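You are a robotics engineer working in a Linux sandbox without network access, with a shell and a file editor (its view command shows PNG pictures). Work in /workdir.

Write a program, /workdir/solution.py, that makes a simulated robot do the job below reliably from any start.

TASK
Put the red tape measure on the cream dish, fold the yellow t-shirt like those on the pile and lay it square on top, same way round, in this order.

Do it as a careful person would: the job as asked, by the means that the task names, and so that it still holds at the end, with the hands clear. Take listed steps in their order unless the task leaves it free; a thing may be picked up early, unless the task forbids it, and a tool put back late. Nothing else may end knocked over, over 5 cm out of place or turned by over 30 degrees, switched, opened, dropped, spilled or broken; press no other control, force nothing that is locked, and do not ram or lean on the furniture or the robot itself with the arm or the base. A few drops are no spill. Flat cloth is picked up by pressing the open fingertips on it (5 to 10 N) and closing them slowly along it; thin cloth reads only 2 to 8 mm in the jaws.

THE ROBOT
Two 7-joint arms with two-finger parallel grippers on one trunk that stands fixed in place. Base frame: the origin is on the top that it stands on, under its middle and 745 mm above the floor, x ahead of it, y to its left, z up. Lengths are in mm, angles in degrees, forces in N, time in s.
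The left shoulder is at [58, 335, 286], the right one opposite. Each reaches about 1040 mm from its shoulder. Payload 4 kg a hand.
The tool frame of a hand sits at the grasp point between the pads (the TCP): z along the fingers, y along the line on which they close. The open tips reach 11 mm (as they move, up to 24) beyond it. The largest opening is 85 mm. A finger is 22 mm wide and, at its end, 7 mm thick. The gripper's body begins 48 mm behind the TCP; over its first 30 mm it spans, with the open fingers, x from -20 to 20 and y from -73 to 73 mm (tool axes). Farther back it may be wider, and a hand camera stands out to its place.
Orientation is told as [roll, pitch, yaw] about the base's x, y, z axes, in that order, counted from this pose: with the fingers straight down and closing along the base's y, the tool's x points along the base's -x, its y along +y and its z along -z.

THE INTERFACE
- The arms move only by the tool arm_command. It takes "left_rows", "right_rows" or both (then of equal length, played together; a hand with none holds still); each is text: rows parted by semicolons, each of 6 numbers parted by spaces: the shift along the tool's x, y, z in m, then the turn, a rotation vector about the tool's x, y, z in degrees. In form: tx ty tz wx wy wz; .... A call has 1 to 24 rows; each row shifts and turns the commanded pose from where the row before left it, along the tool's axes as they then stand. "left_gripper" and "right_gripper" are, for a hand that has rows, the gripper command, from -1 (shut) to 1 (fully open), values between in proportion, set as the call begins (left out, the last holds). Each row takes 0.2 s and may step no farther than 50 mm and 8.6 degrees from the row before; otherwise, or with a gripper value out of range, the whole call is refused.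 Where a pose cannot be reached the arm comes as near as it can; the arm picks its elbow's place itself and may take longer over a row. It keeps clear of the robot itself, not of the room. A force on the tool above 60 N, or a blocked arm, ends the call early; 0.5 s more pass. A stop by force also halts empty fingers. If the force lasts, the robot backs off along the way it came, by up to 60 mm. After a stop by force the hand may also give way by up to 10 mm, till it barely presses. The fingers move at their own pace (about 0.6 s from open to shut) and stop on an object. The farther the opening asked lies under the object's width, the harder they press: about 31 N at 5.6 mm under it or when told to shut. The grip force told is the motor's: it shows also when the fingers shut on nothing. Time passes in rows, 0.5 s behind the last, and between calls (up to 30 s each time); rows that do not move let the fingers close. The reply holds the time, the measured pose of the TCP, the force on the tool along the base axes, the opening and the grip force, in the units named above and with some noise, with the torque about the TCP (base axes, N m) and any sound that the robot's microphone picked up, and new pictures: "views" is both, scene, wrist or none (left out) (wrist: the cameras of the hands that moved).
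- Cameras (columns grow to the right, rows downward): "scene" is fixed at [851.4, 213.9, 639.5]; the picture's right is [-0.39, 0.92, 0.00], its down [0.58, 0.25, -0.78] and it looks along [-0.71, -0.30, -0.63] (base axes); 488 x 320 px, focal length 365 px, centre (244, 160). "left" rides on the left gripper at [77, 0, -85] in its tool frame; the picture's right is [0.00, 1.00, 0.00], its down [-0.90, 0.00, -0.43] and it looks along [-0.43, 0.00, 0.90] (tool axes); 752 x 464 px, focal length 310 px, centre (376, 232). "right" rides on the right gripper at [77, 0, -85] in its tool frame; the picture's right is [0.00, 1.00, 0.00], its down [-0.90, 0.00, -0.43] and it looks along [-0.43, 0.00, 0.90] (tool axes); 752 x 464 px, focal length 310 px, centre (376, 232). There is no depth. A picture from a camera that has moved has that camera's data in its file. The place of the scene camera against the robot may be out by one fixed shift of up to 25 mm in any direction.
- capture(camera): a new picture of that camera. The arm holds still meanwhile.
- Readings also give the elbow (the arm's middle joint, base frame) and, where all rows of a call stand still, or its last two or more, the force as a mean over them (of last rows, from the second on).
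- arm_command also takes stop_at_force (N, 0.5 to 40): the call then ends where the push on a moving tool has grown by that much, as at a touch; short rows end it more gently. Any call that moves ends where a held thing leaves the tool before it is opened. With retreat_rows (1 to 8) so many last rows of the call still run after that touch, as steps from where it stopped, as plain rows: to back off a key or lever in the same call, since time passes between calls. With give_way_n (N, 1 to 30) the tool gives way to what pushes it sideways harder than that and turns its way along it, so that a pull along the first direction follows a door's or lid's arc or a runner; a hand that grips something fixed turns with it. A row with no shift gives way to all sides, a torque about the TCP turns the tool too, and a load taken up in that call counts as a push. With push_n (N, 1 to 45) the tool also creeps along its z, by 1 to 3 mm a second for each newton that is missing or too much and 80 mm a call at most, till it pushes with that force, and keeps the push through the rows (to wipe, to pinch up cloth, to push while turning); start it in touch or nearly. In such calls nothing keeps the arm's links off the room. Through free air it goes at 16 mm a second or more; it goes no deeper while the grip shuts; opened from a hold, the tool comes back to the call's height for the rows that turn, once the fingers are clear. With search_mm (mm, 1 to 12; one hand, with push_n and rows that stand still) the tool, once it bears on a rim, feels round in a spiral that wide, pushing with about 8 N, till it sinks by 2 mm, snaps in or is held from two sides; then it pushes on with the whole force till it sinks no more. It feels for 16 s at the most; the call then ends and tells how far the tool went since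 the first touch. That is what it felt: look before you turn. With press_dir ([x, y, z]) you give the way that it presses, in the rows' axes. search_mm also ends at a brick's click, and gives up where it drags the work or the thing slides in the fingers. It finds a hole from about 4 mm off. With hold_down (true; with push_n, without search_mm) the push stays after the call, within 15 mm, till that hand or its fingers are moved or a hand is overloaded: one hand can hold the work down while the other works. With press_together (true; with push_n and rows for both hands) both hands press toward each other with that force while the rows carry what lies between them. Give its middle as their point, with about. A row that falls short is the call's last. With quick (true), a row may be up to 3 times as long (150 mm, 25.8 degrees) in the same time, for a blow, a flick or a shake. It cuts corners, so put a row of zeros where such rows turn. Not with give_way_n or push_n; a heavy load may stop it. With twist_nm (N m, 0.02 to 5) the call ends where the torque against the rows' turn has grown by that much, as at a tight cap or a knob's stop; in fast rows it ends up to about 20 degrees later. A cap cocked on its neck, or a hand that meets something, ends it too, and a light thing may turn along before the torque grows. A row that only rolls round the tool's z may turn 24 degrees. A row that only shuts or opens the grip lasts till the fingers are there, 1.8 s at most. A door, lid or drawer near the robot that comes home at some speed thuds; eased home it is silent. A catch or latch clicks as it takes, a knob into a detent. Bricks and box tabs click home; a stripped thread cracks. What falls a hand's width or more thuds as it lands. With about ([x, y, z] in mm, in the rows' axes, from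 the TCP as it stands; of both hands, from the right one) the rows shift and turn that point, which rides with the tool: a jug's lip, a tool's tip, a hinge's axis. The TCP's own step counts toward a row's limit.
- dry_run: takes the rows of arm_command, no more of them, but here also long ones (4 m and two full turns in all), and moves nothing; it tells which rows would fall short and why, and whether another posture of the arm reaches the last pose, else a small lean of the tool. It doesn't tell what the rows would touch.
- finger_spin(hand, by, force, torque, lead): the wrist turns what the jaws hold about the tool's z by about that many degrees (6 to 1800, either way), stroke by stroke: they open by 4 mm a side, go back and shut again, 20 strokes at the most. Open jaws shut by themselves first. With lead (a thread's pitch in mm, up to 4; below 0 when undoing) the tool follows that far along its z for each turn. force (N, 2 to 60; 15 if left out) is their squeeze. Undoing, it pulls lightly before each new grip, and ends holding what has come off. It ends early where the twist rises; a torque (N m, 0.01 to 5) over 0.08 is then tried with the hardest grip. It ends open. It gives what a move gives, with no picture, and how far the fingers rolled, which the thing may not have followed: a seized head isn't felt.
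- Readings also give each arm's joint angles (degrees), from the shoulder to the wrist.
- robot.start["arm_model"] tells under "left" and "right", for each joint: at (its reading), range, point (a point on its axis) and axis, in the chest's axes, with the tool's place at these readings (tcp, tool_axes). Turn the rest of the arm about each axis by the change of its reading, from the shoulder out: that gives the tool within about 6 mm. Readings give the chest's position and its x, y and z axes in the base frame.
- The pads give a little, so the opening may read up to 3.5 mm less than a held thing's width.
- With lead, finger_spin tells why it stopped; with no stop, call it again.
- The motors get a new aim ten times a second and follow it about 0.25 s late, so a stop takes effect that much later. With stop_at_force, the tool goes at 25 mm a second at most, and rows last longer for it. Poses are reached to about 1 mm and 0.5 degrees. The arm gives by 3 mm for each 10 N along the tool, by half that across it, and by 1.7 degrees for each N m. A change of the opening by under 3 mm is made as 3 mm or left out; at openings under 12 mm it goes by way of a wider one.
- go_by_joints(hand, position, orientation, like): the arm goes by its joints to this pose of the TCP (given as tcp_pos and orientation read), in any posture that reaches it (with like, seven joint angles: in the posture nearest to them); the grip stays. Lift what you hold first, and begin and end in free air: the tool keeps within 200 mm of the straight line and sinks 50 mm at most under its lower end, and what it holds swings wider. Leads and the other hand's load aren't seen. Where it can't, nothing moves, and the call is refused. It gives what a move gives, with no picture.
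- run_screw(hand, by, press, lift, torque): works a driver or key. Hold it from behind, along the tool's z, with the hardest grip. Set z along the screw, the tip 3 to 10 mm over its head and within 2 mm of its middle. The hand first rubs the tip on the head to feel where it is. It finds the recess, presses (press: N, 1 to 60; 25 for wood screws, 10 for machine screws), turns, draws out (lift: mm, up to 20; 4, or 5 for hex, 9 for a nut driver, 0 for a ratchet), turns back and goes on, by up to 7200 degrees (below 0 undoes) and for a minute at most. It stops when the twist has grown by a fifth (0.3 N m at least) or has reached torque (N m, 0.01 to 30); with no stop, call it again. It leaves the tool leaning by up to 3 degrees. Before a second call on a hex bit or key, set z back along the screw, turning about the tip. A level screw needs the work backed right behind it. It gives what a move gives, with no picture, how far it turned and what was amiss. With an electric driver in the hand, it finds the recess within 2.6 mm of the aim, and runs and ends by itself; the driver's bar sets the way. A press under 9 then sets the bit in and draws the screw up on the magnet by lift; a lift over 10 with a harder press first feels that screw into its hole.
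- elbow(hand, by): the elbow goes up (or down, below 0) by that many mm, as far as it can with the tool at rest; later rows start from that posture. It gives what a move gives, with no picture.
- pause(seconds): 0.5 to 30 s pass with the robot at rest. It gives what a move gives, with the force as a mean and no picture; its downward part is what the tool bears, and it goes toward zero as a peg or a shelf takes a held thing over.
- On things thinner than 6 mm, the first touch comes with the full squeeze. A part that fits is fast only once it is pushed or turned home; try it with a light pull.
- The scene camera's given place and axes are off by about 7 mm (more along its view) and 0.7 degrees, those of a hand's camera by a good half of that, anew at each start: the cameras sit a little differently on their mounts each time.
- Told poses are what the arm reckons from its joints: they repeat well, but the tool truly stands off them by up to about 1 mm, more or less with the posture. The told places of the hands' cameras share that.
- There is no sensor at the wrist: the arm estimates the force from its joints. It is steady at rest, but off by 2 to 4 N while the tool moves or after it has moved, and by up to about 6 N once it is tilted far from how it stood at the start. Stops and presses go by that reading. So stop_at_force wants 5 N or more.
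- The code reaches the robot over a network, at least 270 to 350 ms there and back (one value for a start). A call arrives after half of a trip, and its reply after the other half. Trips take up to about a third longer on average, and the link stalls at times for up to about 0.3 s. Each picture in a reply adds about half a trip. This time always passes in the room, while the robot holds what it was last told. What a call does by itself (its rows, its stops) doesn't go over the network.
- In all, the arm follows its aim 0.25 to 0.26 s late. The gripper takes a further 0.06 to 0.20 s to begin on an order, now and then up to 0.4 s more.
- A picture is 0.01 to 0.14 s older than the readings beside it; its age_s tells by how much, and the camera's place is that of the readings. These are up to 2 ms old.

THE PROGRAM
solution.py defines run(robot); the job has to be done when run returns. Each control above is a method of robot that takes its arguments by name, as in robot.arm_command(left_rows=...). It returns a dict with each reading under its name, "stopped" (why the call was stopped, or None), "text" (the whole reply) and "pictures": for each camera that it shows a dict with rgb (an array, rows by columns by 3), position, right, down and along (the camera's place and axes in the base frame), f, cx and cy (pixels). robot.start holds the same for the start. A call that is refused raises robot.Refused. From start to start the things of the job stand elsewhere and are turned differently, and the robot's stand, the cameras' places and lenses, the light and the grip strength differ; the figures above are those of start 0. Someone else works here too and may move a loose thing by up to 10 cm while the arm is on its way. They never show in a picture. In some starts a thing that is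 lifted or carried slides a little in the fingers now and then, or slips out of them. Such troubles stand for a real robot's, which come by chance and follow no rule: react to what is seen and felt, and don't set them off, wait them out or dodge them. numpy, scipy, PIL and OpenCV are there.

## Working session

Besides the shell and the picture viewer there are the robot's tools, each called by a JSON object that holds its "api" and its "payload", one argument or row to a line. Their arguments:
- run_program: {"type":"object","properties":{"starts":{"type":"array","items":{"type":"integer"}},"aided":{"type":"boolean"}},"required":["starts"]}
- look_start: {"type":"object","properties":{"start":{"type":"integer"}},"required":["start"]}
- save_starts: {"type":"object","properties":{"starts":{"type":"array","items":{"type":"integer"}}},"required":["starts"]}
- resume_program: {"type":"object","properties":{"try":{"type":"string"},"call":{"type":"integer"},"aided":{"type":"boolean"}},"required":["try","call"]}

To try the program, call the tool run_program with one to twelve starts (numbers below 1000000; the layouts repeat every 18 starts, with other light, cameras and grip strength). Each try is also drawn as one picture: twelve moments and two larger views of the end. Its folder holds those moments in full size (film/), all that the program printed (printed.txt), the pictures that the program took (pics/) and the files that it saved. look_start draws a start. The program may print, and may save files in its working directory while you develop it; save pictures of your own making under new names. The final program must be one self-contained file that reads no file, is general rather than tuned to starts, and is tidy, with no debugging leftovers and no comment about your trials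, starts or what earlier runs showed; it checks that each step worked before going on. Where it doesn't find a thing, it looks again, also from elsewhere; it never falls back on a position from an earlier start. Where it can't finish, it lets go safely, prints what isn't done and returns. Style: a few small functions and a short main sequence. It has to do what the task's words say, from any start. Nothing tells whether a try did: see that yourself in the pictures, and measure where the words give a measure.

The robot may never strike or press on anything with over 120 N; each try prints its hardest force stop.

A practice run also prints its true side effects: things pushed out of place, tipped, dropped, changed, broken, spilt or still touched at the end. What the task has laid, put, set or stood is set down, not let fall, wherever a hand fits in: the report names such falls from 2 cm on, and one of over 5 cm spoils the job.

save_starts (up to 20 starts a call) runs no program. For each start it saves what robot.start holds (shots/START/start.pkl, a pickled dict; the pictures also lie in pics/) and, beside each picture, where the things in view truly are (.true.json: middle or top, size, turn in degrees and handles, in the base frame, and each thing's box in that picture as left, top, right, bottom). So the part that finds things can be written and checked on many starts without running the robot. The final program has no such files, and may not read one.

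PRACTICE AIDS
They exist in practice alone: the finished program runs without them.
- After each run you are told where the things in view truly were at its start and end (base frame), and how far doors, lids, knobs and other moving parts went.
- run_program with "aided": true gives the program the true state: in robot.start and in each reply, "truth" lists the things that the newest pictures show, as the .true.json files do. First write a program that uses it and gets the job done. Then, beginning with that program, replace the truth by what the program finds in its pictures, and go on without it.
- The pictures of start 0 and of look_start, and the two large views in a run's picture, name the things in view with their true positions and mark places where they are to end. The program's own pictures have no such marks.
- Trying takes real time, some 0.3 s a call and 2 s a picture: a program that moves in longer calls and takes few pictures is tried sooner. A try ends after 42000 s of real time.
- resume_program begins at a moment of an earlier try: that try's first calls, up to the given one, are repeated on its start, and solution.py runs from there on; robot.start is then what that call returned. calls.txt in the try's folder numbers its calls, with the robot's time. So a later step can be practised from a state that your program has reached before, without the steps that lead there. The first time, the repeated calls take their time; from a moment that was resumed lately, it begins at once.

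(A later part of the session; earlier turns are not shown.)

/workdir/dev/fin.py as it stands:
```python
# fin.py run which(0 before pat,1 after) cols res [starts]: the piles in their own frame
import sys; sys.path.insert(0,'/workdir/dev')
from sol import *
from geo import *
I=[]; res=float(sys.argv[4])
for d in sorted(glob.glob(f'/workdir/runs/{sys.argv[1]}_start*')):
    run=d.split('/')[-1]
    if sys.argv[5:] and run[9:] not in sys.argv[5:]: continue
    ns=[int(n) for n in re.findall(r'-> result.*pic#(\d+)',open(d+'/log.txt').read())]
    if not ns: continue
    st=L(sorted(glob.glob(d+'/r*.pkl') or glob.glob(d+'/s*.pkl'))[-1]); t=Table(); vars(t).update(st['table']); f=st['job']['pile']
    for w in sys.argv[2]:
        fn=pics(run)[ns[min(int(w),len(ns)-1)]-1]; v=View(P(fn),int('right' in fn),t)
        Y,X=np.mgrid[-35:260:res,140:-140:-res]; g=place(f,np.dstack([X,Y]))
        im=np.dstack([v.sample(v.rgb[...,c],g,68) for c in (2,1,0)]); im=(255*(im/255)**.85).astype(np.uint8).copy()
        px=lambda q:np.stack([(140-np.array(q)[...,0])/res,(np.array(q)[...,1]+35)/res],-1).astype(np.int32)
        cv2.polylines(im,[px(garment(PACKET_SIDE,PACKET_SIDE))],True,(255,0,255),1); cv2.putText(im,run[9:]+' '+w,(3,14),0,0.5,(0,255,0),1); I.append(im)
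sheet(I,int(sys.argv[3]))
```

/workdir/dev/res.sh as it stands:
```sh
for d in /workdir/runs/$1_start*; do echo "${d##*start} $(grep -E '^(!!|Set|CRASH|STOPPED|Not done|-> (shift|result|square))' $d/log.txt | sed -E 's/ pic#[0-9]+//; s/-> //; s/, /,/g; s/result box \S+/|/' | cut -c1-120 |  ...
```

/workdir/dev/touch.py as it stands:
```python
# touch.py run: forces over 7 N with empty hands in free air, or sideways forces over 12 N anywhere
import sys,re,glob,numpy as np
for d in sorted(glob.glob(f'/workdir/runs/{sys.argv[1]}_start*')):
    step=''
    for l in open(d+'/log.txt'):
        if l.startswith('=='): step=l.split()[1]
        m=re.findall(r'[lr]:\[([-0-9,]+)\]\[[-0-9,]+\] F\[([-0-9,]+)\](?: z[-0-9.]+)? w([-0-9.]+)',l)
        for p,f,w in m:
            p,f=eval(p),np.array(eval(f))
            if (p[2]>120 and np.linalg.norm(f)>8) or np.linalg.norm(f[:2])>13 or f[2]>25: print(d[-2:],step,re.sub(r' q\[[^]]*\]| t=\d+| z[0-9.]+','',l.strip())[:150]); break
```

{"api": "run_program", "payload": {
  "starts": [77,79,81,82,104,71,80,67,87,132,73,75],
  "aided": true
}}

```text
start 77: the program ran to its end; ended at 666 s after 288 calls; force stops 0; side effects: none; picture: runs/039_start77/film.png
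truly, at the start (base frame, mm): red tape measure middle [218.0, 134.0, 10.0], turned -77.0 degrees; cream dish middle [326.0, 53.0, 12.0], turned 81.0 degrees; yellow t-shirt middle [121.0, -114.0, 25.0], its own corners (two of the hem, then the upper outer ends) [[113.0, -97.0, 1.0], [95.0, -161.0, 1.0], [84.0, -202.0, 5.0], [128.0, -16.0, 1.0]], the middle of its top edge [38.0, -193.0, 1.0], 24% lying open; folded yellow t-shirt middle [446.0, 302.0, 48.0]; folded yellow t-shirt middle [441.0, 306.0, 29.0]; folded yellow t-shirt middle [443.0, 298.0, 9.0]
truly, at the end (base frame, mm): red tape measure middle [334.0, 52.0, 15.0], turned -84.0 degrees; cream dish middle [330.0, 57.0, 12.0], turned 74.0 degrees; yellow t-shirt middle [413.0, 320.0, 61.0], its own corners (two of the hem, then the upper outer ends) [[327.0, 333.0, 52.0], [360.0, 365.0, 59.0], [359.0, 271.0, 56.0], [405.0, 383.0, 51.0]], the middle of its top edge [316.0, 377.0, 48.0], 26% lying open; folded yellow t-shirt middle [444.0, 304.0, 41.0]; folded yellow t-shirt middle [440.0, 307.0, 24.0]; folded yellow t-shirt middle [443.0, 298.0, 8.0]; shallow palm tray middle [231.0, 610.0, 22.0], turned 46.0 degrees

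start 79: the program ran to its end; ended at 524 s after 224 calls; force stops 0; side effects: none; picture: runs/039_start79/film.png
truly, at the start (base frame, mm): red tape measure middle [139.0, 54.0, 8.0], turned 175.0 degrees; cream dish middle [38.0, 175.0, 10.0], turned -84.0 degrees; yellow t-shirt middle [206.0, -114.0, 24.0], its own corners (two of the hem, then the upper outer ends) [[187.0, -113.0, 0.0], [237.0, -158.0, 0.0], [268.0, -186.0, 4.0], [120.0, -65.0, -1.0]], the middle of its top edge [241.0, -224.0, 0.0], 24% lying open
truly, at the end (base frame, mm): red tape measure middle [30.0, 181.0, 13.0], turned -180.0 degrees; cream dish middle [31.0, 182.0, 10.0], turned -80.0 degrees; yellow t-shirt middle [172.0, -101.0, 4.0], its own corners (two of the hem, then the upper outer ends) [[175.0, 126.0, 18.0], [310.0, 3.0, 22.0], [342.0, -263.0, 8.0], [155.0, -203.0, 17.0]], the middle of its top edge [85.0, -277.0, 0.0], 71% lying open; folded yellow t-shirt middle [194.0, 525.0, 47.0]; folded yellow t-shirt middle [187.0, 525.0, 27.0]; folded yellow t-shirt middle [195.0, 521.0, 8.0]

start 81: the program ran to its end; ended at 621 s after 277 calls; force stops 0; side effects: none; picture: runs/039_start81/film.png
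truly, at the start (base frame, mm): red tape measure middle [401.0, 179.0, 10.0], turned 53.0 degrees; cream dish middle [253.0, 258.0, 11.0], turned -130.0 degrees; yellow t-shirt middle [257.0, -137.0, 25.0], its own corners (two of the hem, then the upper outer ends) [[247.0, -121.0, 1.0], [239.0, -187.0, 1.0], [235.0, -229.0, 5.0], [248.0, -39.0, 1.0]], the middle of its top edge [188.0, -229.0, 1.0], 24% lying open; folded yellow t-shirt middle [530.0, 435.0, 48.0]; folded yellow t-shirt middle [525.0, 439.0, 29.0]; folded yellow t-shirt middle [528.0, 431.0, 9.0]
truly, at the end (base frame, mm): red tape measure middle [258.0, 259.0, 15.0], turned 50.0 degrees; cream dish middle [253.0, 258.0, 11.0], turned -130.0 degrees; yellow t-shirt middle [502.0, 445.0, 62.0], its own corners (two of the hem, then the upper outer ends) [[419.0, 444.0, 54.0], [471.0, 508.0, 55.0], [439.0, 427.0, 63.0], [515.0, 463.0, 58.0]], the middle of its top edge [413.0, 491.0, 30.0], 26% lying open; folded yellow t-shirt middle [529.0, 437.0, 42.0]; folded yellow t-shirt middle [525.0, 440.0, 24.0]; folded yellow t-shirt middle [528.0, 432.0, 8.0]

start 82: the program ran to its end; ended at 622 s after 267 calls; force stops 0; side effects: none; picture: runs/039_start82/film.png
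truly, at the start (base frame, mm): red tape measure middle [226.0, 211.0, 9.0], turned 126.0 degrees; cream dish middle [38.0, 201.0, 11.0], turned -81.0 degrees; yellow t-shirt middle [223.0, -185.0, 25.0], its own corners (two of the hem, then the upper outer ends) [[204.0, -182.0, 0.0], [249.0, -231.0, 1.0], [279.0, -262.0, 5.0], [142.0, -127.0, 0.0]], the middle of its top edge [248.0, -297.0, 1.0], 24% lying open; folded yellow t-shirt middle [283.0, 410.0, 48.0]; folded yellow t-shirt middle [277.0, 411.0, 28.0]; folded yellow t-shirt middle [283.0, 405.0, 9.0]
truly, at the end (base frame, mm): red tape measure middle [29.0, 212.0, 14.0], turned 119.0 degrees; cream dish middle [30.0, 208.0, 11.0], turned -86.0 degrees; yellow t-shirt middle [271.0, 424.0, 64.0], its own corners (two of the hem, then the upper outer ends) [[203.0, 390.0, 55.0], [188.0, 430.0, 58.0], [286.0, 391.0, 77.0], [231.0, 477.0, 51.0]], the middle of its top edge [184.0, 404.0, 74.0], 23% lying open; folded yellow t-shirt middle [283.0, 412.0, 41.0]; folded yellow t-shirt middle [277.0, 412.0, 24.0]; folded yellow t-shirt middle [283.0, 405.0, 7.0]

start 104: the program ran to its end; ended at 451 s after 186 calls; force stops 0; side effects: none; picture: runs/039_start104/film.png
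truly, at the start (base frame, mm): red tape measure middle [442.0, 143.0, 5.0], turned 94.0 degrees; cream dish middle [334.0, 482.0, 6.0], turned 128.0 degrees; yellow t-shirt middle [119.0, -135.0, 20.0], its own corners (two of the hem, then the upper outer ends) [[111.0, -118.0, -4.0], [98.0, -184.0, -4.0], [90.0, -225.0, 0.0], [119.0, -36.0, -4.0]], the middle of its top edge [43.0, -221.0, -4.0], 24% lying open; folded yellow t-shirt middle [565.0, 365.0, 43.0]; folded yellow t-shirt middle [561.0, 370.0, 24.0]; folded yellow t-shirt middle [562.0, 362.0, 4.0]
truly, at the end (base frame, mm): red tape measure middle [336.0, 480.0, 10.0], turned 94.0 degrees; cream dish middle [334.0, 482.0, 6.0], turned 128.0 degrees; yellow t-shirt middle [298.0, 163.0, 3.0], its own corners (two of the hem, then the upper outer ends) [[268.0, 97.0, 2.0], [77.0, 102.0, 7.0], [348.0, -36.0, 4.0], [386.0, 373.0, 3.0]], the middle of its top edge [487.0, 156.0, 15.0], 63% lying open

start 71: the program ran to its end; ended at 689 s after 319 calls; force stops 0; side effects: none; picture: runs/039_start71/film.png
truly, at the start (base frame, mm): red tape measure middle [94.0, -175.0, 8.0], turned 144.0 degrees; cream dish middle [504.0, -161.0, 10.0], turned 139.0 degrees; yellow t-shirt middle [200.0, 107.0, 24.0], its own corners (two of the hem, then the upper outer ends) [[215.0, 95.0, 0.0], [200.0, 160.0, 0.0], [190.0, 201.0, 4.0], [241.0, 17.0, -1.0]], the middle of its top edge [234.0, 217.0, 0.0], 24% lying open; shallow palm tray middle [615.0, -548.0, 21.0], turned -88.0 degrees; folded yellow t-shirt middle [190.0, -509.0, 47.0]
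truly, at the end (base frame, mm): red tape measure middle [501.0, -160.0, 13.0], turned 143.0 degrees; cream dish middle [505.0, -162.0, 10.0], turned 139.0 degrees; yellow t-shirt middle [200.0, 107.0, 24.0], its own corners (two of the hem, then the upper outer ends) [[215.0, 95.0, 0.0], [200.0, 160.0, 0.0], [190.0, 201.0, 4.0], [241.0, 17.0, -1.0]], the middle of its top edge [234.0, 217.0, 0.0], 24% lying open; shallow palm tray middle [615.0, -548.0, 21.0], turned -88.0 degrees

start 80: the program ran to its end; ended at 515 s after 224 calls; force stops 0; side effects: none; picture: runs/039_start80/film.png
truly, at the start (base frame, mm): red tape measure middle [539.0, 144.0, 6.0], turned -147.0 degrees; cream dish middle [327.0, 413.0, 8.0], turned -58.0 degrees; yellow t-shirt middle [210.0, -1.0, 22.0], its own corners (two of the hem, then the upper outer ends) [[202.0, 16.0, -2.0], [188.0, -49.0, -2.0], [180.0, -91.0, 2.0], [210.0, 98.0, -3.0]], the middle of its top edge [134.0, -86.0, -2.0], 24% lying open; folded yellow t-shirt middle [636.0, 299.0, 45.0]; folded yellow t-shirt middle [632.0, 304.0, 25.0]; folded yellow t-shirt middle [633.0, 296.0, 6.0]; shallow palm tray middle [393.0, 726.0, 19.0], turned 42.0 degrees
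truly, at the end (base frame, mm): red tape measure middle [328.0, 410.0, 11.0], turned -147.0 degrees; cream dish middle [327.0, 413.0, 8.0], turned -58.0 degrees; yellow t-shirt middle [637.0, 299.0, 56.0], its own corners (two of the hem, then the upper outer ends) [[546.0, 320.0, 51.0], [620.0, 361.0, 47.0], [579.0, 278.0, 59.0], [640.0, 362.0, 57.0]], the middle of its top edge [552.0, 376.0, 55.0], 27% lying open; folded yellow t-shirt middle [636.0, 299.0, 36.0]; folded yellow t-shirt middle [632.0, 304.0, 20.0]; folded yellow t-shirt middle [632.0, 296.0, 4.0]

start 67: the program ran to its end; ended at 578 s after 246 calls; force stops 0; side effects: none; picture: runs/039_start67/film.png
truly, at the start (base frame, mm): red tape measure middle [363.0, 380.0, 3.0], turned -46.0 degrees; cream dish middle [345.0, 124.0, 5.0], turned -52.0 degrees; yellow t-shirt middle [159.0, -57.0, 18.0], its own corners (two of the hem, then the upper outer ends) [[155.0, -38.0, -6.0], [128.0, -99.0, -6.0], [111.0, -138.0, -2.0], [180.0, 40.0, -6.0]], the middle of its top edge [67.0, -124.0, -6.0], 24% lying open; folded yellow t-shirt middle [623.0, 371.0, 41.0]; folded yellow t-shirt middle [618.0, 375.0, 22.0]; folded yellow t-shirt middle [620.0, 367.0, 2.0]; shallow palm tray middle [346.0, 711.0, 15.0], turned 45.0 degrees
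truly, at the end (base frame, mm): red tape measure middle [349.0, 125.0, 8.0], turned -48.0 degrees; cream dish middle [348.0, 127.0, 5.0], turned -53.0 degrees; yellow t-shirt middle [624.0, 372.0, 56.0], its own corners (two of the hem, then the upper outer ends) [[545.0, 370.0, 46.0], [580.0, 413.0, 46.0], [573.0, 335.0, 60.0], [629.0, 439.0, 52.0]], the middle of its top edge [528.0, 418.0, 49.0], 25% lying open; folded yellow t-shirt middle [623.0, 371.0, 33.0]; folded yellow t-shirt middle [618.0, 375.0, 16.0]; folded yellow t-shirt middle [620.0, 367.0, 1.0]

start 87: the program ran to its end; ended at 530 s after 231 calls; force stops 0; side effects: none; picture: runs/039_start87/film.png
truly, at the start (base frame, mm): red tape measure middle [295.0, 275.0, 1.0], turned -143.0 degrees; cream dish middle [311.0, 459.0, 2.0], turned 123.0 degrees; yellow t-shirt middle [129.0, -78.0, 16.0], its own corners (two of the hem, then the upper outer ends) [[123.0, -60.0, -8.0], [103.0, -124.0, -8.0], [91.0, -164.0, -4.0], [140.0, 21.0, -8.0]], the middle of its top edge [45.0, -155.0, -8.0], 24% lying open; shallow palm tray middle [425.0, 704.0, 13.0], turned 36.0 degrees; folded yellow t-shirt middle [668.0, 324.0, 39.0]; folded yellow t-shirt middle [665.0, 329.0, 20.0]; folded yellow t-shirt middle [665.0, 320.0, 0.0]
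truly, at the end (base frame, mm): red tape measure middle [308.0, 455.0, 6.0], turned -144.0 degrees; cream dish middle [311.0, 460.0, 2.0], turned 123.0 degrees; yellow t-shirt middle [662.0, 332.0, 51.0], its own corners (two of the hem, then the upper outer ends) [[571.0, 353.0, 44.0], [646.0, 387.0, 51.0], [602.0, 344.0, 54.0], [668.0, 383.0, 48.0]], the middle of its top edge [583.0, 410.0, 38.0], 25% lying open; folded yellow t-shirt middle [668.0, 324.0, 30.0]; folded yellow t-shirt middle [665.0, 329.0, 14.0]; shallow palm tray middle [425.0, 704.0, 13.0], turned 36.0 degrees

start 132: the program ran to its end; ended at 580 s after 241 calls; force stops 0; side effects: none; picture: runs/039_start132/film.png
truly, at the start (base frame, mm): red tape measure middle [431.0, 170.0, 7.0], turned -95.0 degrees; cream dish middle [391.0, 440.0, 8.0], turned 99.0 degrees; yellow t-shirt middle [258.0, -141.0, 22.0], its own corners (two of the hem, then the upper outer ends) [[256.0, -123.0, -2.0], [221.0, -179.0, -2.0], [199.0, -215.0, 2.0], [293.0, -49.0, -2.0]], the middle of its top edge [156.0, -195.0, -2.0], 24% lying open; shallow palm tray middle [528.0, 661.0, 19.0], turned 37.0 degrees; folded yellow t-shirt middle [732.0, 282.0, 45.0]; folded yellow t-shirt middle [730.0, 288.0, 26.0]; folded yellow t-shirt middle [727.0, 280.0, 6.0]
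truly, at the end (base frame, mm): red tape measure middle [390.0, 437.0, 12.0], turned -95.0 degrees; cream dish middle [391.0, 440.0, 8.0], turned 99.0 degrees; yellow t-shirt middle [707.0, 308.0, 60.0], its own corners (two of the hem, then the upper outer ends) [[633.0, 373.0, 56.0], [717.0, 386.0, 56.0], [680.0, 296.0, 70.0], [726.0, 333.0, 48.0]], the middle of its top edge [669.0, 398.0, 37.0], 24% lying open; shallow palm tray middle [528.0, 661.0, 19.0], turned 37.0 degrees

start 73: the program ran to its end; ended at 562 s after 247 calls; force stops 0; side effects: none; picture: runs/039_start73/film.png
truly, at the start (base frame, mm): red tape measure middle [450.0, 95.0, 4.0], turned -93.0 degrees; cream dish middle [339.0, 229.0, 6.0], turned -112.0 degrees; yellow t-shirt middle [207.0, -80.0, 19.0], its own corners (two of the hem, then the upper outer ends) [[205.0, -61.0, -5.0], [171.0, -119.0, -5.0], [150.0, -156.0, -1.0], [239.0, 14.0, -5.0]], the middle of its top edge [107.0, -137.0, -5.0], 23% lying open; folded yellow t-shirt middle [603.0, 283.0, 42.0]; folded yellow t-shirt middle [600.0, 289.0, 23.0]; folded yellow t-shirt middle [599.0, 280.0, 3.0]
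truly, at the end (base frame, mm): red tape measure middle [345.0, 226.0, 9.0], turned -87.0 degrees; cream dish middle [343.0, 230.0, 6.0], turned -110.0 degrees; yellow t-shirt middle [596.0, 292.0, 58.0], its own corners (two of the hem, then the upper outer ends) [[528.0, 330.0, 48.0], [589.0, 344.0, 58.0], [524.0, 281.0, 52.0], [630.0, 323.0, 57.0]], the middle of its top edge [547.0, 382.0, 48.0], 23% lying open; folded yellow t-shirt middle [603.0, 284.0, 35.0]; shallow palm tray middle [459.0, 621.0, 16.0], turned 37.0 degrees; folded yellow t-shirt middle [600.0, 289.0, 18.0]; folded yellow t-shirt middle [599.0, 280.0, 2.0]

start 75: the program ran to its end; ended at 528 s after 226 calls; force stops 0; side effects: none; picture: runs/039_start75/film.png
truly, at the start (base frame, mm): red tape measure middle [372.0, -95.0, 8.0], turned 83.0 degrees; cream dish middle [353.0, 138.0, 10.0], turned 109.0 degrees; yellow t-shirt middle [199.0, -105.0, 24.0], its own corners (two of the hem, then the upper outer ends) [[193.0, -88.0, -1.0], [170.0, -150.0, -1.0], [156.0, -190.0, 3.0], [214.0, -8.0, -1.0]], the middle of its top edge [111.0, -179.0, -1.0], 24% lying open; folded yellow t-shirt middle [557.0, 324.0, 46.0]; folded yellow t-shirt middle [553.0, 329.0, 27.0]; folded yellow t-shirt middle [555.0, 321.0, 7.0]
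truly, at the end (base frame, mm): red tape measure middle [357.0, 146.0, 13.0], turned 76.0 degrees; cream dish middle [355.0, 141.0, 10.0], turned 101.0 degrees; yellow t-shirt middle [552.0, 327.0, 61.0], its own corners (two of the hem, then the upper outer ends) [[463.0, 333.0, 57.0], [534.0, 388.0, 63.0], [512.0, 316.0, 73.0], [554.0, 379.0, 62.0]], the middle of its top edge [474.0, 383.0, 55.0], 25% lying open; folded yellow t-shirt middle [558.0, 325.0, 38.0]; folded yellow t-shirt middle [553.0, 329.0, 21.0]; folded yellow t-shirt middle [555.0, 321.0, 6.0]; shallow palm tray middle [453.0, 625.0, 20.0], turned 37.0 degrees
```

```bash
cd /workdir/dev; bash res.sh 039; python3 touch.py 039; python3 fin.py 039 01 8 1.4
```

```text
104 !! [True] STOPPED BY HOOK 
132 !! [True] shift [3,-3] | neck [-1,-22] own [[45,-14],[-38,16],[36,81],[-23,62]] top 99 under [0,0] | neck [-2,-22] own [[41,-16],[-39,12],[37,75],[-22,63]] top 96 under [0,0] square False | neck [-2,-22] own [[41,-17],[-39,11],[36,73],[-22,62]] top 94 under [0,-1] square False Not done: the t-shirt does not lie folded and square on the pile. 
67 !! [True] shift [-6,-9] | neck [11,4] own [[43,46],[-12,51],[57,86],[-60,78]] top 106 under [0,0] | neck [11,3] own [[42,43],[-13,49],[57,86],[-61,77]] top 95 under [0,0] square True 
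71 !! [True] Setback: the tape measure was not found Setback: the tape measure was not found Setback: the tape measure was not found Setback: the tape measure was not found Not done: the tape measure is not on the dish,and the t-shirt is not folded. 
73 !! [True] shift [-3,-9] | neck [-11,2] own [[32,32],[-25,53],[62,66],[-45,94]] top 103 under [0,0] | neck [-16,-3] own [[30,28],[-27,52],[62,65],[-48,93]] top 94 under [-1,-1] square True 
75 !! [True] shift [-7,-9] | neck [6,8] own [[50,30],[-37,49],[32,80],[-42,71]] top 112 under [-1,-1] | neck [4,6] own [[50,29],[-37,50],[33,78],[-43,71]] top 90 under [-1,0] square True 
77 !! [True] shift [-3,-7] | neck [3,-27] own [[35,-4],[-9,7],[70,55],[-48,37]] top 123 under [1,-1] | neck [3,-39] own [[35,-6],[-10,6],[71,53],[-49,34]] top 94 under [0,-2] square False | neck [2,-39] own [[34,-7],[-10,5],[71,52],[-49,34]] top 94 under [0,-2] square False Not done: the t-shirt does not lie folded and square on the pile. 
79 !! [True] Setback: no cloth under the hand Setback: no cloth under the hand STOPPED BY HOOK 
80 !! [True] shift [2,-4] | neck [0,-3] own [[42,33],[-38,54],[52,83],[-50,72]] top 94 under [0,0] | neck [-2,-5] own [[44,29],[-37,56],[52,81],[-51,70]] top 82 under [0,0] square True 
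81 !! [True] shift [0,-2] | neck [13,-15] own [[49,13],[-32,27],[53,38],[-16,85]] top 105 under [-1,-1] | neck [11,-21] own [[47,10],[-33,21],[53,35],[-17,82]] top 102 under [-1,-2] square False | neck [11,-21] own [[48,8],[-34,20],[52,34],[-18,81]] top 101 under [-1,-2] square False Not done: the t-shirt does not lie folded and square on the pile. 
82 !! [True] shift [0,-5] | neck [-16,49] own [[20,30],[-21,15],[18,115],[-65,56]] top 122 under [-1,0] | neck [7,10] own [[20,29],[-19,14],[17,112],[-67,56]] top 109 under [-2,0] square True 
87 !! [True] shift [-8,-1] | neck [1,-10] own [[48,25],[-29,48],[30,50],[-43,67]] top 95 under [-1,1] | neck [1,-12] own [[48,21],[-30,48],[32,49],[-43,66]] top 88 under [0,0] square True 
```

View /workdir/dev/v.png

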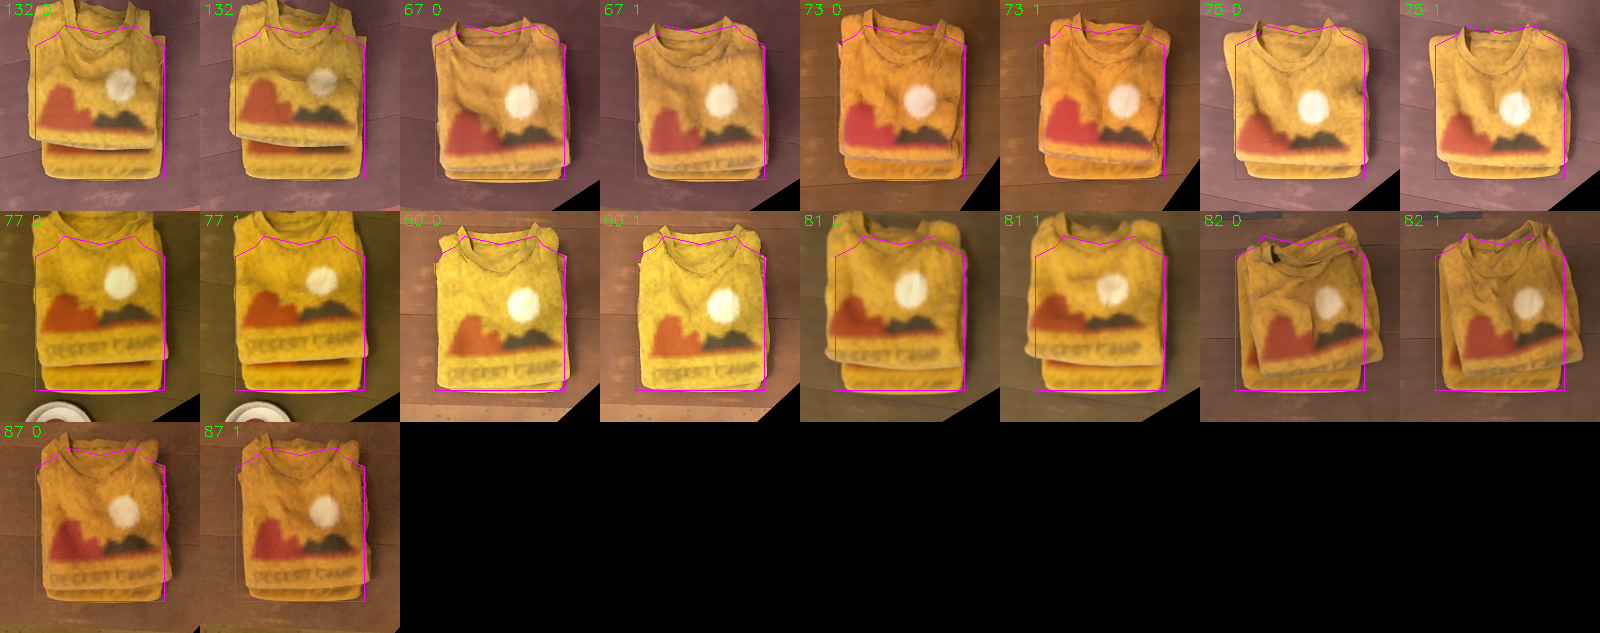

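```bash
cd /workdir/dev; for s in 71 79 104; do echo "#### $s"; grep -E '^(==|->|Set)' ../runs/039_start$s/log.txt | cut -c1-170 | head -42; done; ls ../runs/039_start71/pics | head -60 | tr '\n' ' '
```

```text
#### 71
== survey call 0 t=0 real=0
-> found pile [194, -508, 181] err [4, 1]
-> found dish [503, -160] err [-1, 1]
-> found tape measure [96, -177] err [2, -2]
-> shirt crumpled [-162, 88, 1] agree 0.00 hem 25.8 area 34 open 0.24 pic#13 
-> table z -3.1 [6, 96, -174, -84] [667, 444, 56, 795] [-2.0, 22.0]
-> calib [-0.2  0.1  0. ]
-> calib [-0.5  1.3  0.6]
-> found dish [503, -161] err [-1, 0]
-> found tape measure [96, -177] err [2, -2]
== move_tape call 59 t=147 real=158
-> found dish [502, -161] err [-3, 1]
Setback: the tape measure was not found
-> found dish [503, -161] err [-2, 1]
Setback: the tape measure was not found
-> found dish [503, -162] err [-2, 0]
Setback: the tape measure was not found
-> found dish [503, -161] err [-2, 1]
Setback: the tape measure was not found
#### 79
== survey call 0 t=0 real=0
-> found pile [198, 529, 10] err [4, 4]
-> found dish [39, 166] err [1, -8]
-> found tape measure [142, 46] err [3, -8]
-> shirt crumpled [488, 95, 214] agree 0.00 hem 21.7 area 37 open 0.24 pic#12 
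-> table z -1.7 [90, 180, -90, 0] [1200, 1200, 458, 366] [-2.0, 22.0]
-> calib [0.4 5.7 2.8]
-> calib [-2.5 -2.1 -1. ]
-> found dish [39, 174] err [1, -1]
-> found tape measure [143, 53] err [4, -1]
== move_tape call 55 t=137 real=143
-> found dish [39, 173] err [1, -2]
-> found tape measure [37, 174] err [1, -1]
-> site tail_need [311, -247, 112] 0.2
-> site hem_out_need [-118, 55, 349] 14.1
-> site flat_need [324, 202, 255] 21.1
-> site tail_need [311, -247, 112] 0.2
-> site hem_out_need [-118, 55, 349] 14.1
-> site flat_need [311, -227, 103] 22.2
-> site tail_need [304, -426, 114] 0.3
-> site hem_out_need [-114, 55, 349] 16.8
-> site flat_need [319, -259, 102] 27.6
-> parking [39, 173] [39, 173]
== unfold call 75 t=183 real=215
-> site tail_need [304, -426, 114] 0.3
== lay_by_sleeves call 100 t=244 real=859
-> site hem_out_need [-114, 55, 349] 16.8
-> shirt hem out [-123, 33, -16] agree 0.00 hem 4.9 area 94 open 0.6 pic#28 [[155,419],[-152,422],[-235,190],[180,225]]
== lay_flat call 112 t=276 real=1305
-> site flat_need [319, -259, 102] 27.6
-> shirt flat [407, -218, 113] agree 0.90 hem 14.7 area 82 open 0.61 pic#32 [[-155,427],[132,354],[45,200],[-218,101]]
== make_room call 136 t=335 real=1717
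-> shirt flat [285, -294, 91] agree 0.95 hem 18.2 area 98 open 0.72 pic#36 [[-161,422],[124,365],[97,132],[-228,95]]
== make_room call 156 t=379 real=1873
== fold_side call 156 t=379 real=1874
-> shirt plus open [310, -281, 95] agree 0.86 hem 15.4 area 63 open 0.48 pic#40 [[-25,419],[122,344],[73,117],[54,88]]
== make_room call 174 t=417 real=2043
-> shirt plus open [78, -289, 71] agree 0.89 hem 15.2 area 105 open 0.71 pic#44 [[-40,425],[127,351],[242,109],[46,106]]
== make_room call 193 t=463 real=2271
== fold_side call 193 t=463 real=2272
Setback: no cloth under the hand
-> shirt plus open [77, -289, 71] agree 0.88 hem 14.6 area 104 open 0.71 pic#48 [[-40,424],[127,351],[242,109],[46,106]]
#### 104
== survey call 0 t=0 real=0
-> found pile [560, 367, -43] err [-5, 2]
-> found dish [331, 480] err [-3, -2]
-> found tape measure [439, 140] err [-3, -3]
-> shirt crumpled [-239, -129, -1] agree 0.00 hem 29.7 area 36 open 0.24 pic#12 
-> table z -5.5 [48, 138, -132, -42] [902, 373, 338, 358] [-5.0, 18.0]
-> calib [ 3.1 -2.9 -1.4]
-> calib [-0.4 -0.4 -0.2]
-> found dish [336, 480] err [2, -2]
-> found tape measure [443, 139] err [1, -4]
== move_tape call 54 t=137 real=146
-> found dish [336, 479] err [2, -3]
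-> found tape measure [337, 475] err [1, -5]
-> site tail_need [257, -159, 72] 0.0
-> site hem_out_need [120, 358, 309] 3.0
-> site flat_need [408, -94, 120] 7.4
-> site tail_need [257, -159, 72] 0.0
-> site hem_out_need [120, 358, 309] 3.0
-> site flat_need [408, -94, 120] 7.4
-> site tail_need [257, -159, 72] 0.0
-> site hem_out_need [120, 358, 309] 3.0
-> site flat_need [408, -94, 120] 7.4
-> parking [336, 479] [336, 479]
== unfold call 68 t=169 real=217
-> site tail_need [257, -159, 72] 0.0
== lay_by_sleeves call 89 t=218 real=646
-> site hem_out_need [120, 358, 309] 3.0
-> shirt crumpled [6, 355, -27] agree 0.00 hem 5.2 area 67 open 0.45 pic#29 
== lay_by_sleeves call 115 t=280 real=1081
-> site hem_out_need [120, 358, 309] 3.0
-> shirt crumpled [202, 414, -71] agree 0.00 hem 21.2 area 100 open 0.67 pic#34 
== unfold call 128 t=314 real=1334
-> site tail_need [257, -159, 72] 0.0
== lay_by_sleeves call 150 t=363 real=1649
-> site hem_out_need [120, 358, 309] 3.0
-> shirt crumpled [51, 345, -34] agree 0.00 hem 12.7 area 84 open 0.57 pic#39 
== lay_by_sleeves call 172 t=413 real=1925
-> site hem_out_need [120, 358, 309] 3.0
-> shirt crumpled [66, 311, -35] agree 0.00 hem 19.2 area 94 open 0.63 pic#44 
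== unfold call 186 t=450 real=2158
000_left.json 000_left.png 000_right.json 000_right.png 000_scene.json 000_scene.png 004_left.json 004_left.png 005_right.json 005_right.png 008_left.json 008_left.png 009_right.json 009_right.png 013_left.json 013_left.png 014_right.json 014_right.png 017_left.json 017_left.png 018_right.json 018_right.png 022_left.json 022_left.png 027_right.json 027_right.png 032_right.json 032_right.png 039_right.json 039_right.png 042_right.json 042_right.png 055_left.json 055_left.png 059_left.json 059_left.png 065_right.json 065_right.png 070_right.json 070_right.png 073_right.json 073_right.png 075_right.json 075_right.png 080_right.json 080_right.png 088_left.json 088_left.png 099_right.json 099_right.png 102_right.json 102_right.png 107_right.json 107_right.png 111_right.json 111_right.png 116_right.json 116_right.png 121_right.json 121_right.png 
```

```bash
cd /workdir/dev; cat parts/b_vision.py; sed -n 60,146p parts/a_geometry.py
```

```text
# ---------------------------------------------------------------- pictures

def disc(radius):
    return cv2.getStructuringElement(cv2.MORPH_ELLIPSE, (2 * radius + 1, 2 * radius + 1))


def grown(mask, radius):
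    return cv2.dilate(mask.astype(np.uint8), disc(radius)) > 0


def rings(mask):
    """The rim of each patch of the mask, as indices."""
    return [tuple(ring[:, 0, ::-1].T) for ring in cv2.findContours(mask.astype(np.uint8), cv2.RETR_EXTERNAL, cv2.CHAIN_APPROX_NONE)[0]]


def unshaded(image):
    """The image rebuilt from its sharp edges alone, which takes soft shadows out."""
    across, down = np.diff(image, axis=1, append=image[:, -1:]), np.diff(image, axis=0, append=image[-1:])
    sharp = grown(np.hypot(across, down) > 0.06, 1)
    source = np.diff(across * sharp, axis=1, prepend=0) + np.diff(down * sharp, axis=0, prepend=0)
    rows, columns = (2 * np.cos(np.pi * np.arange(n) / n) - 2 for n in image.shape)
    laplace = rows[:, None] + columns
    laplace[0, 0] = 1
    return idctn(dctn(source) / laplace)


def past_fingers(shape):
    """The pixels of a hand's camera that the open fingers do not hide."""
    half = np.array([(2, 2), (2, 385), (100, 345), (170, 312), (228, 268), (290, 268), (290, 350), (268, 415)])
    polygon = np.vstack([half, (half * [-1, 1] + [shape[1] - 1, 0])[::-1]])
    return cv2.fillPoly(np.zeros(shape, np.uint8), [polygon.astype(np.int32)], 1) > 0


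class View:
    """A picture from a hand's camera, with heights counted from the table."""

    def __init__(self, picture, hand, table):
        self.hand, self.table, self.position = hand, table, np.array(picture["position"])
        self.axes = np.array([picture["right"], picture["down"], picture["along"]])
        self.focal, self.centre = picture["f"], np.array([picture["cx"], picture["cy"]]) - 0.5
        self.rgb = picture["rgb"]
        red, green, blue = cv2.split(np.log(cv2.GaussianBlur(self.rgb.astype(np.float32), (0, 0), 1.3) + 3))
        self.redness, self.yellowness = red - green, green - blue
        self.paleness, self.cloth = blue, unshaded(2 * green - blue)
        self.ground = self.at_height(np.dstack(np.indices(red.shape)[::-1]), 0)
        self.clear = past_fingers(red.shape)

    @property
    def eye(self):
        return self.position + self.table.camera_shifts[self.hand] @ self.axes - [0, 0, self.table.z]

    def at_height(self, pixels, height):
        rays = (pixels - self.centre) / self.focal @ self.axes[:2] + self.axes[2]
        return self.eye[:2] + rays[..., :2] * (height - self.eye[2]) / np.minimum(rays[..., 2:], -0.01)

    def sample(self, image, points, height=0):
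        """The image's values at a grid of places, and 0 where they are out of view."""
        ahead = (points - self.eye[:2]) @ self.axes[:, :2].T + (height - self.eye[2]) * self.axes[:, 2]
        pixels = self.centre + self.focal * ahead[..., :2] / np.maximum(ahead[..., 2:], 1)
        return cv2.remap(image.astype(np.float32), pixels.astype(np.float32), None, cv2.INTER_LINEAR)

    def slant(self, points):
        return norm(points[..., :2] - self.eye[:2], axis=-1) / self.eye[2]

    def on_table(self):
        return self.clear & (self.table.margin(self.ground) > 3)

    def wood(self, image, percentile):
        """The image's value on the bare top."""
        warm = self.on_table() & (self.redness + self.yellowness > 0.4) & (self.rgb[..., 0] > 40)
        return np.percentile(image[warm], percentile) if warm.any() else np.inf

    def blobs(self, mask, height, least_area):
        """For each patch of the mask on the table: its outline at that height, and its pixels."""
        mask = cv2.morphologyEx((mask & self.on_table()).astype(np.uint8), cv2.MORPH_OPEN, disc(2))
        for contour in cv2.findContours(mask, cv2.RETR_EXTERNAL, cv2.CHAIN_APPROX_NONE)[0]:
            outline = self.at_height(contour[:, 0], height)
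            if area(outline) > least_area:
                yield outline, cv2.drawContours(np.zeros_like(mask), [contour], 0, 1, -1) > 0

    def red(self):
        """The pixels of the tape measure, and of the red rock printed on the shirts' fronts."""
        redder, yellower = (image - self.wood(image, 30) for image in (self.redness, self.yellowness))
        return (redder > np.maximum(0.4, yellower / 2)) & self.on_table()

    def rock(self, cloth):
        """The pixels of a shirt that belong to the rock in its print."""
        return cloth & (self.redness > np.median(self.redness[cloth]) + 0.33)

    def cloths(self, height=4):
        """The yellow garments, as blobs."""
        level, red = self.cloth - self.wood(self.cloth, 12), grown(self.red(), 4)
        for _, inside in self.blobs((level > 0.55) & (self.yellowness > 0.55), height, 2500):
            around = grown(inside, 3)
            ring = grown(inside, 14) & ~around & self.on_table()
            wood = np.median(level[ring]) if ring.any() else 0
            cut = wood + min((np.median(level[inside]) - wood) / 2, 0.7)
            yellow = self.yellowness > 0.6 * np.median(self.yellowness[inside])
            hull = cv2.fillConvexPoly(np.zeros(inside.shape, np.uint8), cv2.convexHull(cv2.findNonZero(inside.astype(np.uint8))), 1)
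            yield from self.blobs(around & yellow & (level > cut) | red & (hull > 0), height, 2500)

    def rounds(self, image, radius, height, least_step):
        """The middle of the round thing of that size, if there is one, at whose rim the image steps down all around."""
        cell, band = 2.0, 7
        grid = self.eye[:2] + np.dstack(np.mgrid[-500:500:cell, -500:500:cell])
        plan, offsets = self.sample(image, grid, height), cell * np.dstack(np.mgrid[-34:35, -34:35])
        rim, sectors, steps = norm(offsets, axis=-1) - radius, heading(offsets) % 360 // 30, []
        for sector in range(12):
            inner, outer = ((sectors == sector) & (np.abs(rim - side * band / 2) < band / 2) for side in (-1, 1))
            steps.append(cv2.filter2D(plan, -1, inner / inner.sum() - outer / outer.sum()))
        whole = ~grown(self.sample(self.clear, grid, height) < 0.5, int(radius / cell)) & (self.table.margin(grid) > 0)
        step = np.sort(steps, 0)[1:7].mean(0) * whole * (clearance(grid, FEET + self.table.things.get("pile", [])) > radius - 10)
        return [grid[step == step.max()][0]] if step.max() > least_step else []

    def tapes(self):
        return self.rounds(self.redness + (self.paleness - self.yellowness.clip(max=0.7)) / 4, TAPE_RADIUS, TAPE_HEIGHT - 5, 0.15)

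    def dishes(self):
        return self.rounds(self.paleness, DISH_RADIUS, DISH_HEIGHT - 1, 0.33)

    def piles(self):
        """Each folded shirt that lies face up: its middle, and the heading away from its collar."""
        for outline, inside in self.cloths(PILE_HEIGHT - 8):
            rock = np.argwhere(self.rock(inside))[:, ::-1]
            if len(rock) > 30 and 25000 < area(outline) < 70000:
                guess = heading(self.at_height(rock, PILE_HEIGHT).mean(0) - centroid(outline)) + 45
                frame, agreement = fit(self.table, outline, garment(PACKET_SIDE, PACKET_SIDE), guess + np.array([-20, 0, 20]))
                if agreement > 0.5:
                    yield shifted(frame, (0, FOLDED_LENGTH / 2))


class Chart:
    """A plan of the cloth on the table; each cell is taken from the view that sees it most steeply."""

    def __init__(self, table):
        self.grid = np.dstack(np.mgrid[-200:1000:2.0, -900:900:2.0])
        self.beside_pile = clearance(self.grid, table.things["pile"]) > 12
        self.slant = np.where(table.margin(self.grid) > 3, np.inf, 0)
        self.cloth, self.print = np.zeros((2, *self.slant.shape), np.uint8)

    def add(self, view, height):
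        cloth, rock = np.zeros((2, *view.clear.shape), bool)
        for _, inside in view.cloths():
            cloth |= inside
            rock |= view.rock(inside)
        slant = view.slant(self.grid)
        better = (view.sample(view.clear, self.grid, height) > 0.9) & (slant < np.minimum(self.slant, 0.9))
        self.slant[better] = slant[better]
        for plan, mask in ((self.cloth, cloth), (self.print, rock)):
            plan[better] = (self.beside_pile & (view.sample(mask, self.grid, height) > 0.5))[better]

    def garment_near(self, spot):
        """Its outline, those points of it that border on what was not seen, and whether its print shows."""
        cloth = cv2.morphologyEx(self.cloth, cv2.MORPH_OPEN, disc(2))
        large = [ring for ring in rings(cloth) if area(self.grid[ring]) > 12000]
        if not large:
            return None, [], False
        ring = max(large, key=lambda ring: depth_in(self.grid[ring], spot))
        return self.grid[ring], self.grid[ring][grown(self.slant == np.inf, 2)[ring]], self.print.sum() > 100


    return frame[..., :2] + points[..., :1] * vec(turn - 90) + points[..., 1:] * vec(turn)


def local(frame, points):
    """Base coordinates, in a frame."""
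    offset, turn = points[..., :2] - frame[..., :2], frame[..., 2]
    return np.stack([(offset * vec(turn - 90)).sum(-1), (offset * vec(turn)).sum(-1)], -1)


def shifted(frame, point, turn=0):
    return np.array([*place(frame, point), frame[2] + turn])


def resample(polygon, step):
    ring = np.vstack([polygon, polygon[:1]])
    run_length = np.r_[0, np.cumsum(norm(np.diff(ring, axis=0), axis=1))]
    at = np.arange(0, run_length[-1], step)
    return np.stack([np.interp(at, run_length, ring[:, i]) for i in range(2)], 1)


def garment(plus_side, minus_side):
    return np.vstack([plus_side, np.array(minus_side[:0:-1]) * [-1.0, 1.0]])


def area(polygon):
    return cv2.contourArea(polygon.astype(np.float32))


def centroid(polygon):
    moments = cv2.moments(polygon.astype(np.float32))
    return np.array([moments["m10"], moments["m01"]]) / moments["m00"]


def depth_in(polygon, point):
    return cv2.pointPolygonTest(polygon.astype(np.float32), (float(point[0]), float(point[1])), True)


def corner(outline, direction):
    """The outline's farthest point that way, as a frame that points out of it."""
    tip = outline[np.argmax(outline @ vec(direction))]
    return np.array([*tip, heading(tip - outline[norm(outline - tip, axis=1) < 50].mean(0))])


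def edge_near(outline, grip):
    """The grip, moved along its heading on to the outline."""
    across, out = local(grip, outline).T
    merit = np.where(np.hypot(2 * across, out) < 40, out - 3 * np.abs(across), -np.inf)
    if np.isinf(merit).all():
        raise Setback("the cloth's edge is not where it was")
    return shifted(grip, (0, out[merit.argmax()]))


def lack(shortfall):
    return np.maximum(shortfall, 0) ** 2 / 100


def minimise(cost, start, step, halvings):
    """Pattern search; cost takes many candidates at once."""
    moves = np.array(list(product(*((0, -size, size) if size else (0,) for size in step))), float)
    while halvings:
        costs = cost(start + moves)
        start = start + moves[costs.argmin()]
        if costs.argmin() == 0:
            moves, halvings = moves / 2, halvings - 1
    return start, costs[0]


def fit(table, outline, shape, headings):
    """The frame that lays the shape best on the outline, and the share of both that then agrees."""
    seen, model = table.inside(resample(outline, 5)), resample(shape, 2)
    tree, fits = cKDTree(model), []
    for start in headings:
        frame = np.array([0.0, 0.0, start])
        frame[:2] = centroid(outline) - place(frame, centroid(shape))
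        for scale in np.geomspace(60, 10, 50):
            gap, nearest = tree.query(local(frame, seen))
            weight = 1 / (1 + (gap / scale) ** 2) ** 2
            weight /= weight.sum()
            middle, pairs = weight @ seen, model[nearest]
            spread = (pairs - weight @ pairs).T @ ((seen - middle) * weight[:, None])
            frame[2] = 90 + np.degrees(np.arctan2(spread[0, 1] - spread[1, 0], np.trace(spread)))
            frame[:2] += middle - place(frame, weight @ pairs)
        back_gap = cKDTree(seen).query(table.inside(place(frame, model)))[0]
        fits.append((frame, min(np.mean(gap < 19), np.mean(back_gap < 19)) - gap.mean() / 1000))
    return max(fits, key=lambda found: found[1])
```

```bash
cd /workdir/dev; ls *.py *.sh | tr '\n' ' '; cat ex.py | head -40; cat st.sh; cat geo.py | head -30; python3 -c "
import cv2,numpy as np
a=[cv2.imread('../runs/039_start71/pics/%s_right.png'%n) for n in ('099','102')]
cv2.imwrite('v.png',np.hstack(a))"
```

```text
base.py build.sh c.sh crop.py e.py ed.py ex.py fake.py fin.py fk.sh geo.py hook.py layouts.py lg.sh mk.sh mkv.sh mont.py mos.py ov.py plan.py res.sh sl.sh sol.py st.sh sum.py t1.py t10.py t11.py t12.py t13.py t2.py t3.py t4.py t5.py t6.py t7.py t8.py t9.py tile.py touch.py tr.sh wd.py x1.py x2.py # ex.py cols res run:e<call> | run:p<pic#> ... : ortho crops of the examine results / pictures
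import sys; sys.path.insert(0,'/workdir/dev')
from sol import *
from geo import *
cols,res=int(sys.argv[1]),float(sys.argv[2]); I=[]; R=float(__import__('os').environ.get('R',330))
for a in sys.argv[3:]:
    run,items=a.split(':'); run=run.replace('_','_start') if 'start' not in run else run
    for it in (items.split(',') if items!='all' else [f.split('/')[-1][:-4] for f in sorted(glob.glob(f'/workdir/runs/{run}/e*.pkl'))]):
        st=L(f'/workdir/runs/{run}/e{int(it[1:]):03d}.pkl') if it[0]=='e' else L(sorted(glob.glob(f'/workdir/runs/{run}/s*.pkl'))[-1])
        z=st['table']['z']; F=pics(run)
        if it[0]=='e': stage,fr,ol=st['shirt'][:3]; c=(ol.min(0)+ol.max(0))/2; ps=[P(F[st['npic']-i]) for i in ((1,0) if stage not in('packet','crumpled','hem out') else (0,))]; h=5
        else:
            ps=[P(F[int(it[1:])])]; p=ps[0]; c=p['position'][:2]+77*unit(p['along'][:2]); h=5 if it[0]=='p' else 65
        im=None
        for p in ps:
            o,ok=ortho(p,z+h,c[0]-R,c[0]+R,c[1]-R,c[1]+R,res); m,_=ortho(dict(p,rgb=past_fingers(p['rgb'].shape[:2]).astype(np.uint8)),z+h,c[0]-R,c[0]+R,c[1]-R,c[1]+R,res)
            if im is None: im=o
            else: im[m>0]=o[m>0]
        im=(255*(im[...,::-1]/255)**0.8).astype(np.uint8).copy(); px=lambda q:((np.asarray(q)[...,:2]-c+R)/res)[...,::-1].astype(np.int32)
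        if it[0]=='e':
            cv2.polylines(im,[px(ol)],True,(255,255,0),1)
            if stage!='crumpled': cv2.polylines(im,[px(place(fr,SHAPES.get(stage,SHAPES['flat'])))],True,(255,0,255),1)
            t=st['truth'].get('yellow t-shirt')
            for k,q in zip(('h','H','s','S','c'),[*t['own_corners'],t['neck']] if t else []): cv2.putText(im,k,tuple((px(np.array(q))+[-4,4]).tolist()),0,0.45,(0,0,255),2)
        if it[0]=='q': cv2.polylines(im,[px(place(st['job']['pile'],SHAPES['packet']))],True,(255,0,255),1)
        cv2.putText(im,run.replace('start','')+' '+it+' '+(stage if it[0]=='e' else ''),(3,12),0,0.42,(0,255,0),1); I.append(im)
sheet(I,cols)
# st.sh 'stage regex' nth run_start... -> ex.py args
p=$1; n=$2; shift; shift; for r in "$@"; do awk -v p="^-> shirt ($p)" -v k=$n -v r=$r '/^  [0-9]+ /{c=$1} $0~p{if(++i==k){print r":e"c; exit}}' /workdir/runs/${r/_/_start}/log.txt; done
import numpy as np, cv2, pickle, json
def project(p, P):
    d = np.asarray(P, float) - p['position']
    z = d @ p['along']
    return np.stack([p['cx'] + p['f'] * (d @ p['right']) / z, p['cy'] + p['f'] * (d @ p['down']) / z], -1), z
def unproject(p, uv, z):
    uv = np.asarray(uv, float)
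    r = p['along'] + ((uv[..., :1] - p['cx']) * p['right'] + (uv[..., 1:] - p['cy']) * p['down']) / p['f']
    return p['position'] + r * ((z - p['position'][2]) / r[..., 2:])
def ortho(p, z, x0, x1, y0, y1, res):
    X, Y = np.meshgrid(np.arange(x0, x1, res), np.arange(y0, y1, res), indexing='ij')
    uv, d = project(p, np.stack([X, Y, np.full_like(X, z, dtype=float)], -1))
    uv[d < 10] = -10
    uv = uv.astype(np.float32) - 0.5
    im = cv2.remap(p['rgb'], uv[..., 0], uv[..., 1], cv2.INTER_LINEAR)
    h, w = p['rgb'].shape[:2]
    return im, (uv[..., 0] >= 0) & (uv[..., 0] <= w - 1) & (uv[..., 1] >= 0) & (uv[..., 1] <= h - 1)
def truth(s):
    seen = {}
    for k in ('scene', 'right', 'left'):
        for t in json.load(open(f'/workdir/shots/{s}/pics/000_{k}.true.json'))['things']:
            if t['name'] not in seen or t['centre'][2] > seen[t['name']]['centre'][2]: seen[t['name']] = t
    return seen
def L(f): return pickle.load(open(f, 'rb'))
def P(f):
    """picture dict from a runs/*/pics/*.png"""
    d={k:(np.array(v) if isinstance(v,list) else v) for k,v in json.load(open(f[:-4]+'.json')).items()}; d['rgb']=cv2.imread(f)[...,::-1].copy(); return d
import glob, re
def pics(run):
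    """captured pictures of a try, 1-based like pic# in the log"""
```

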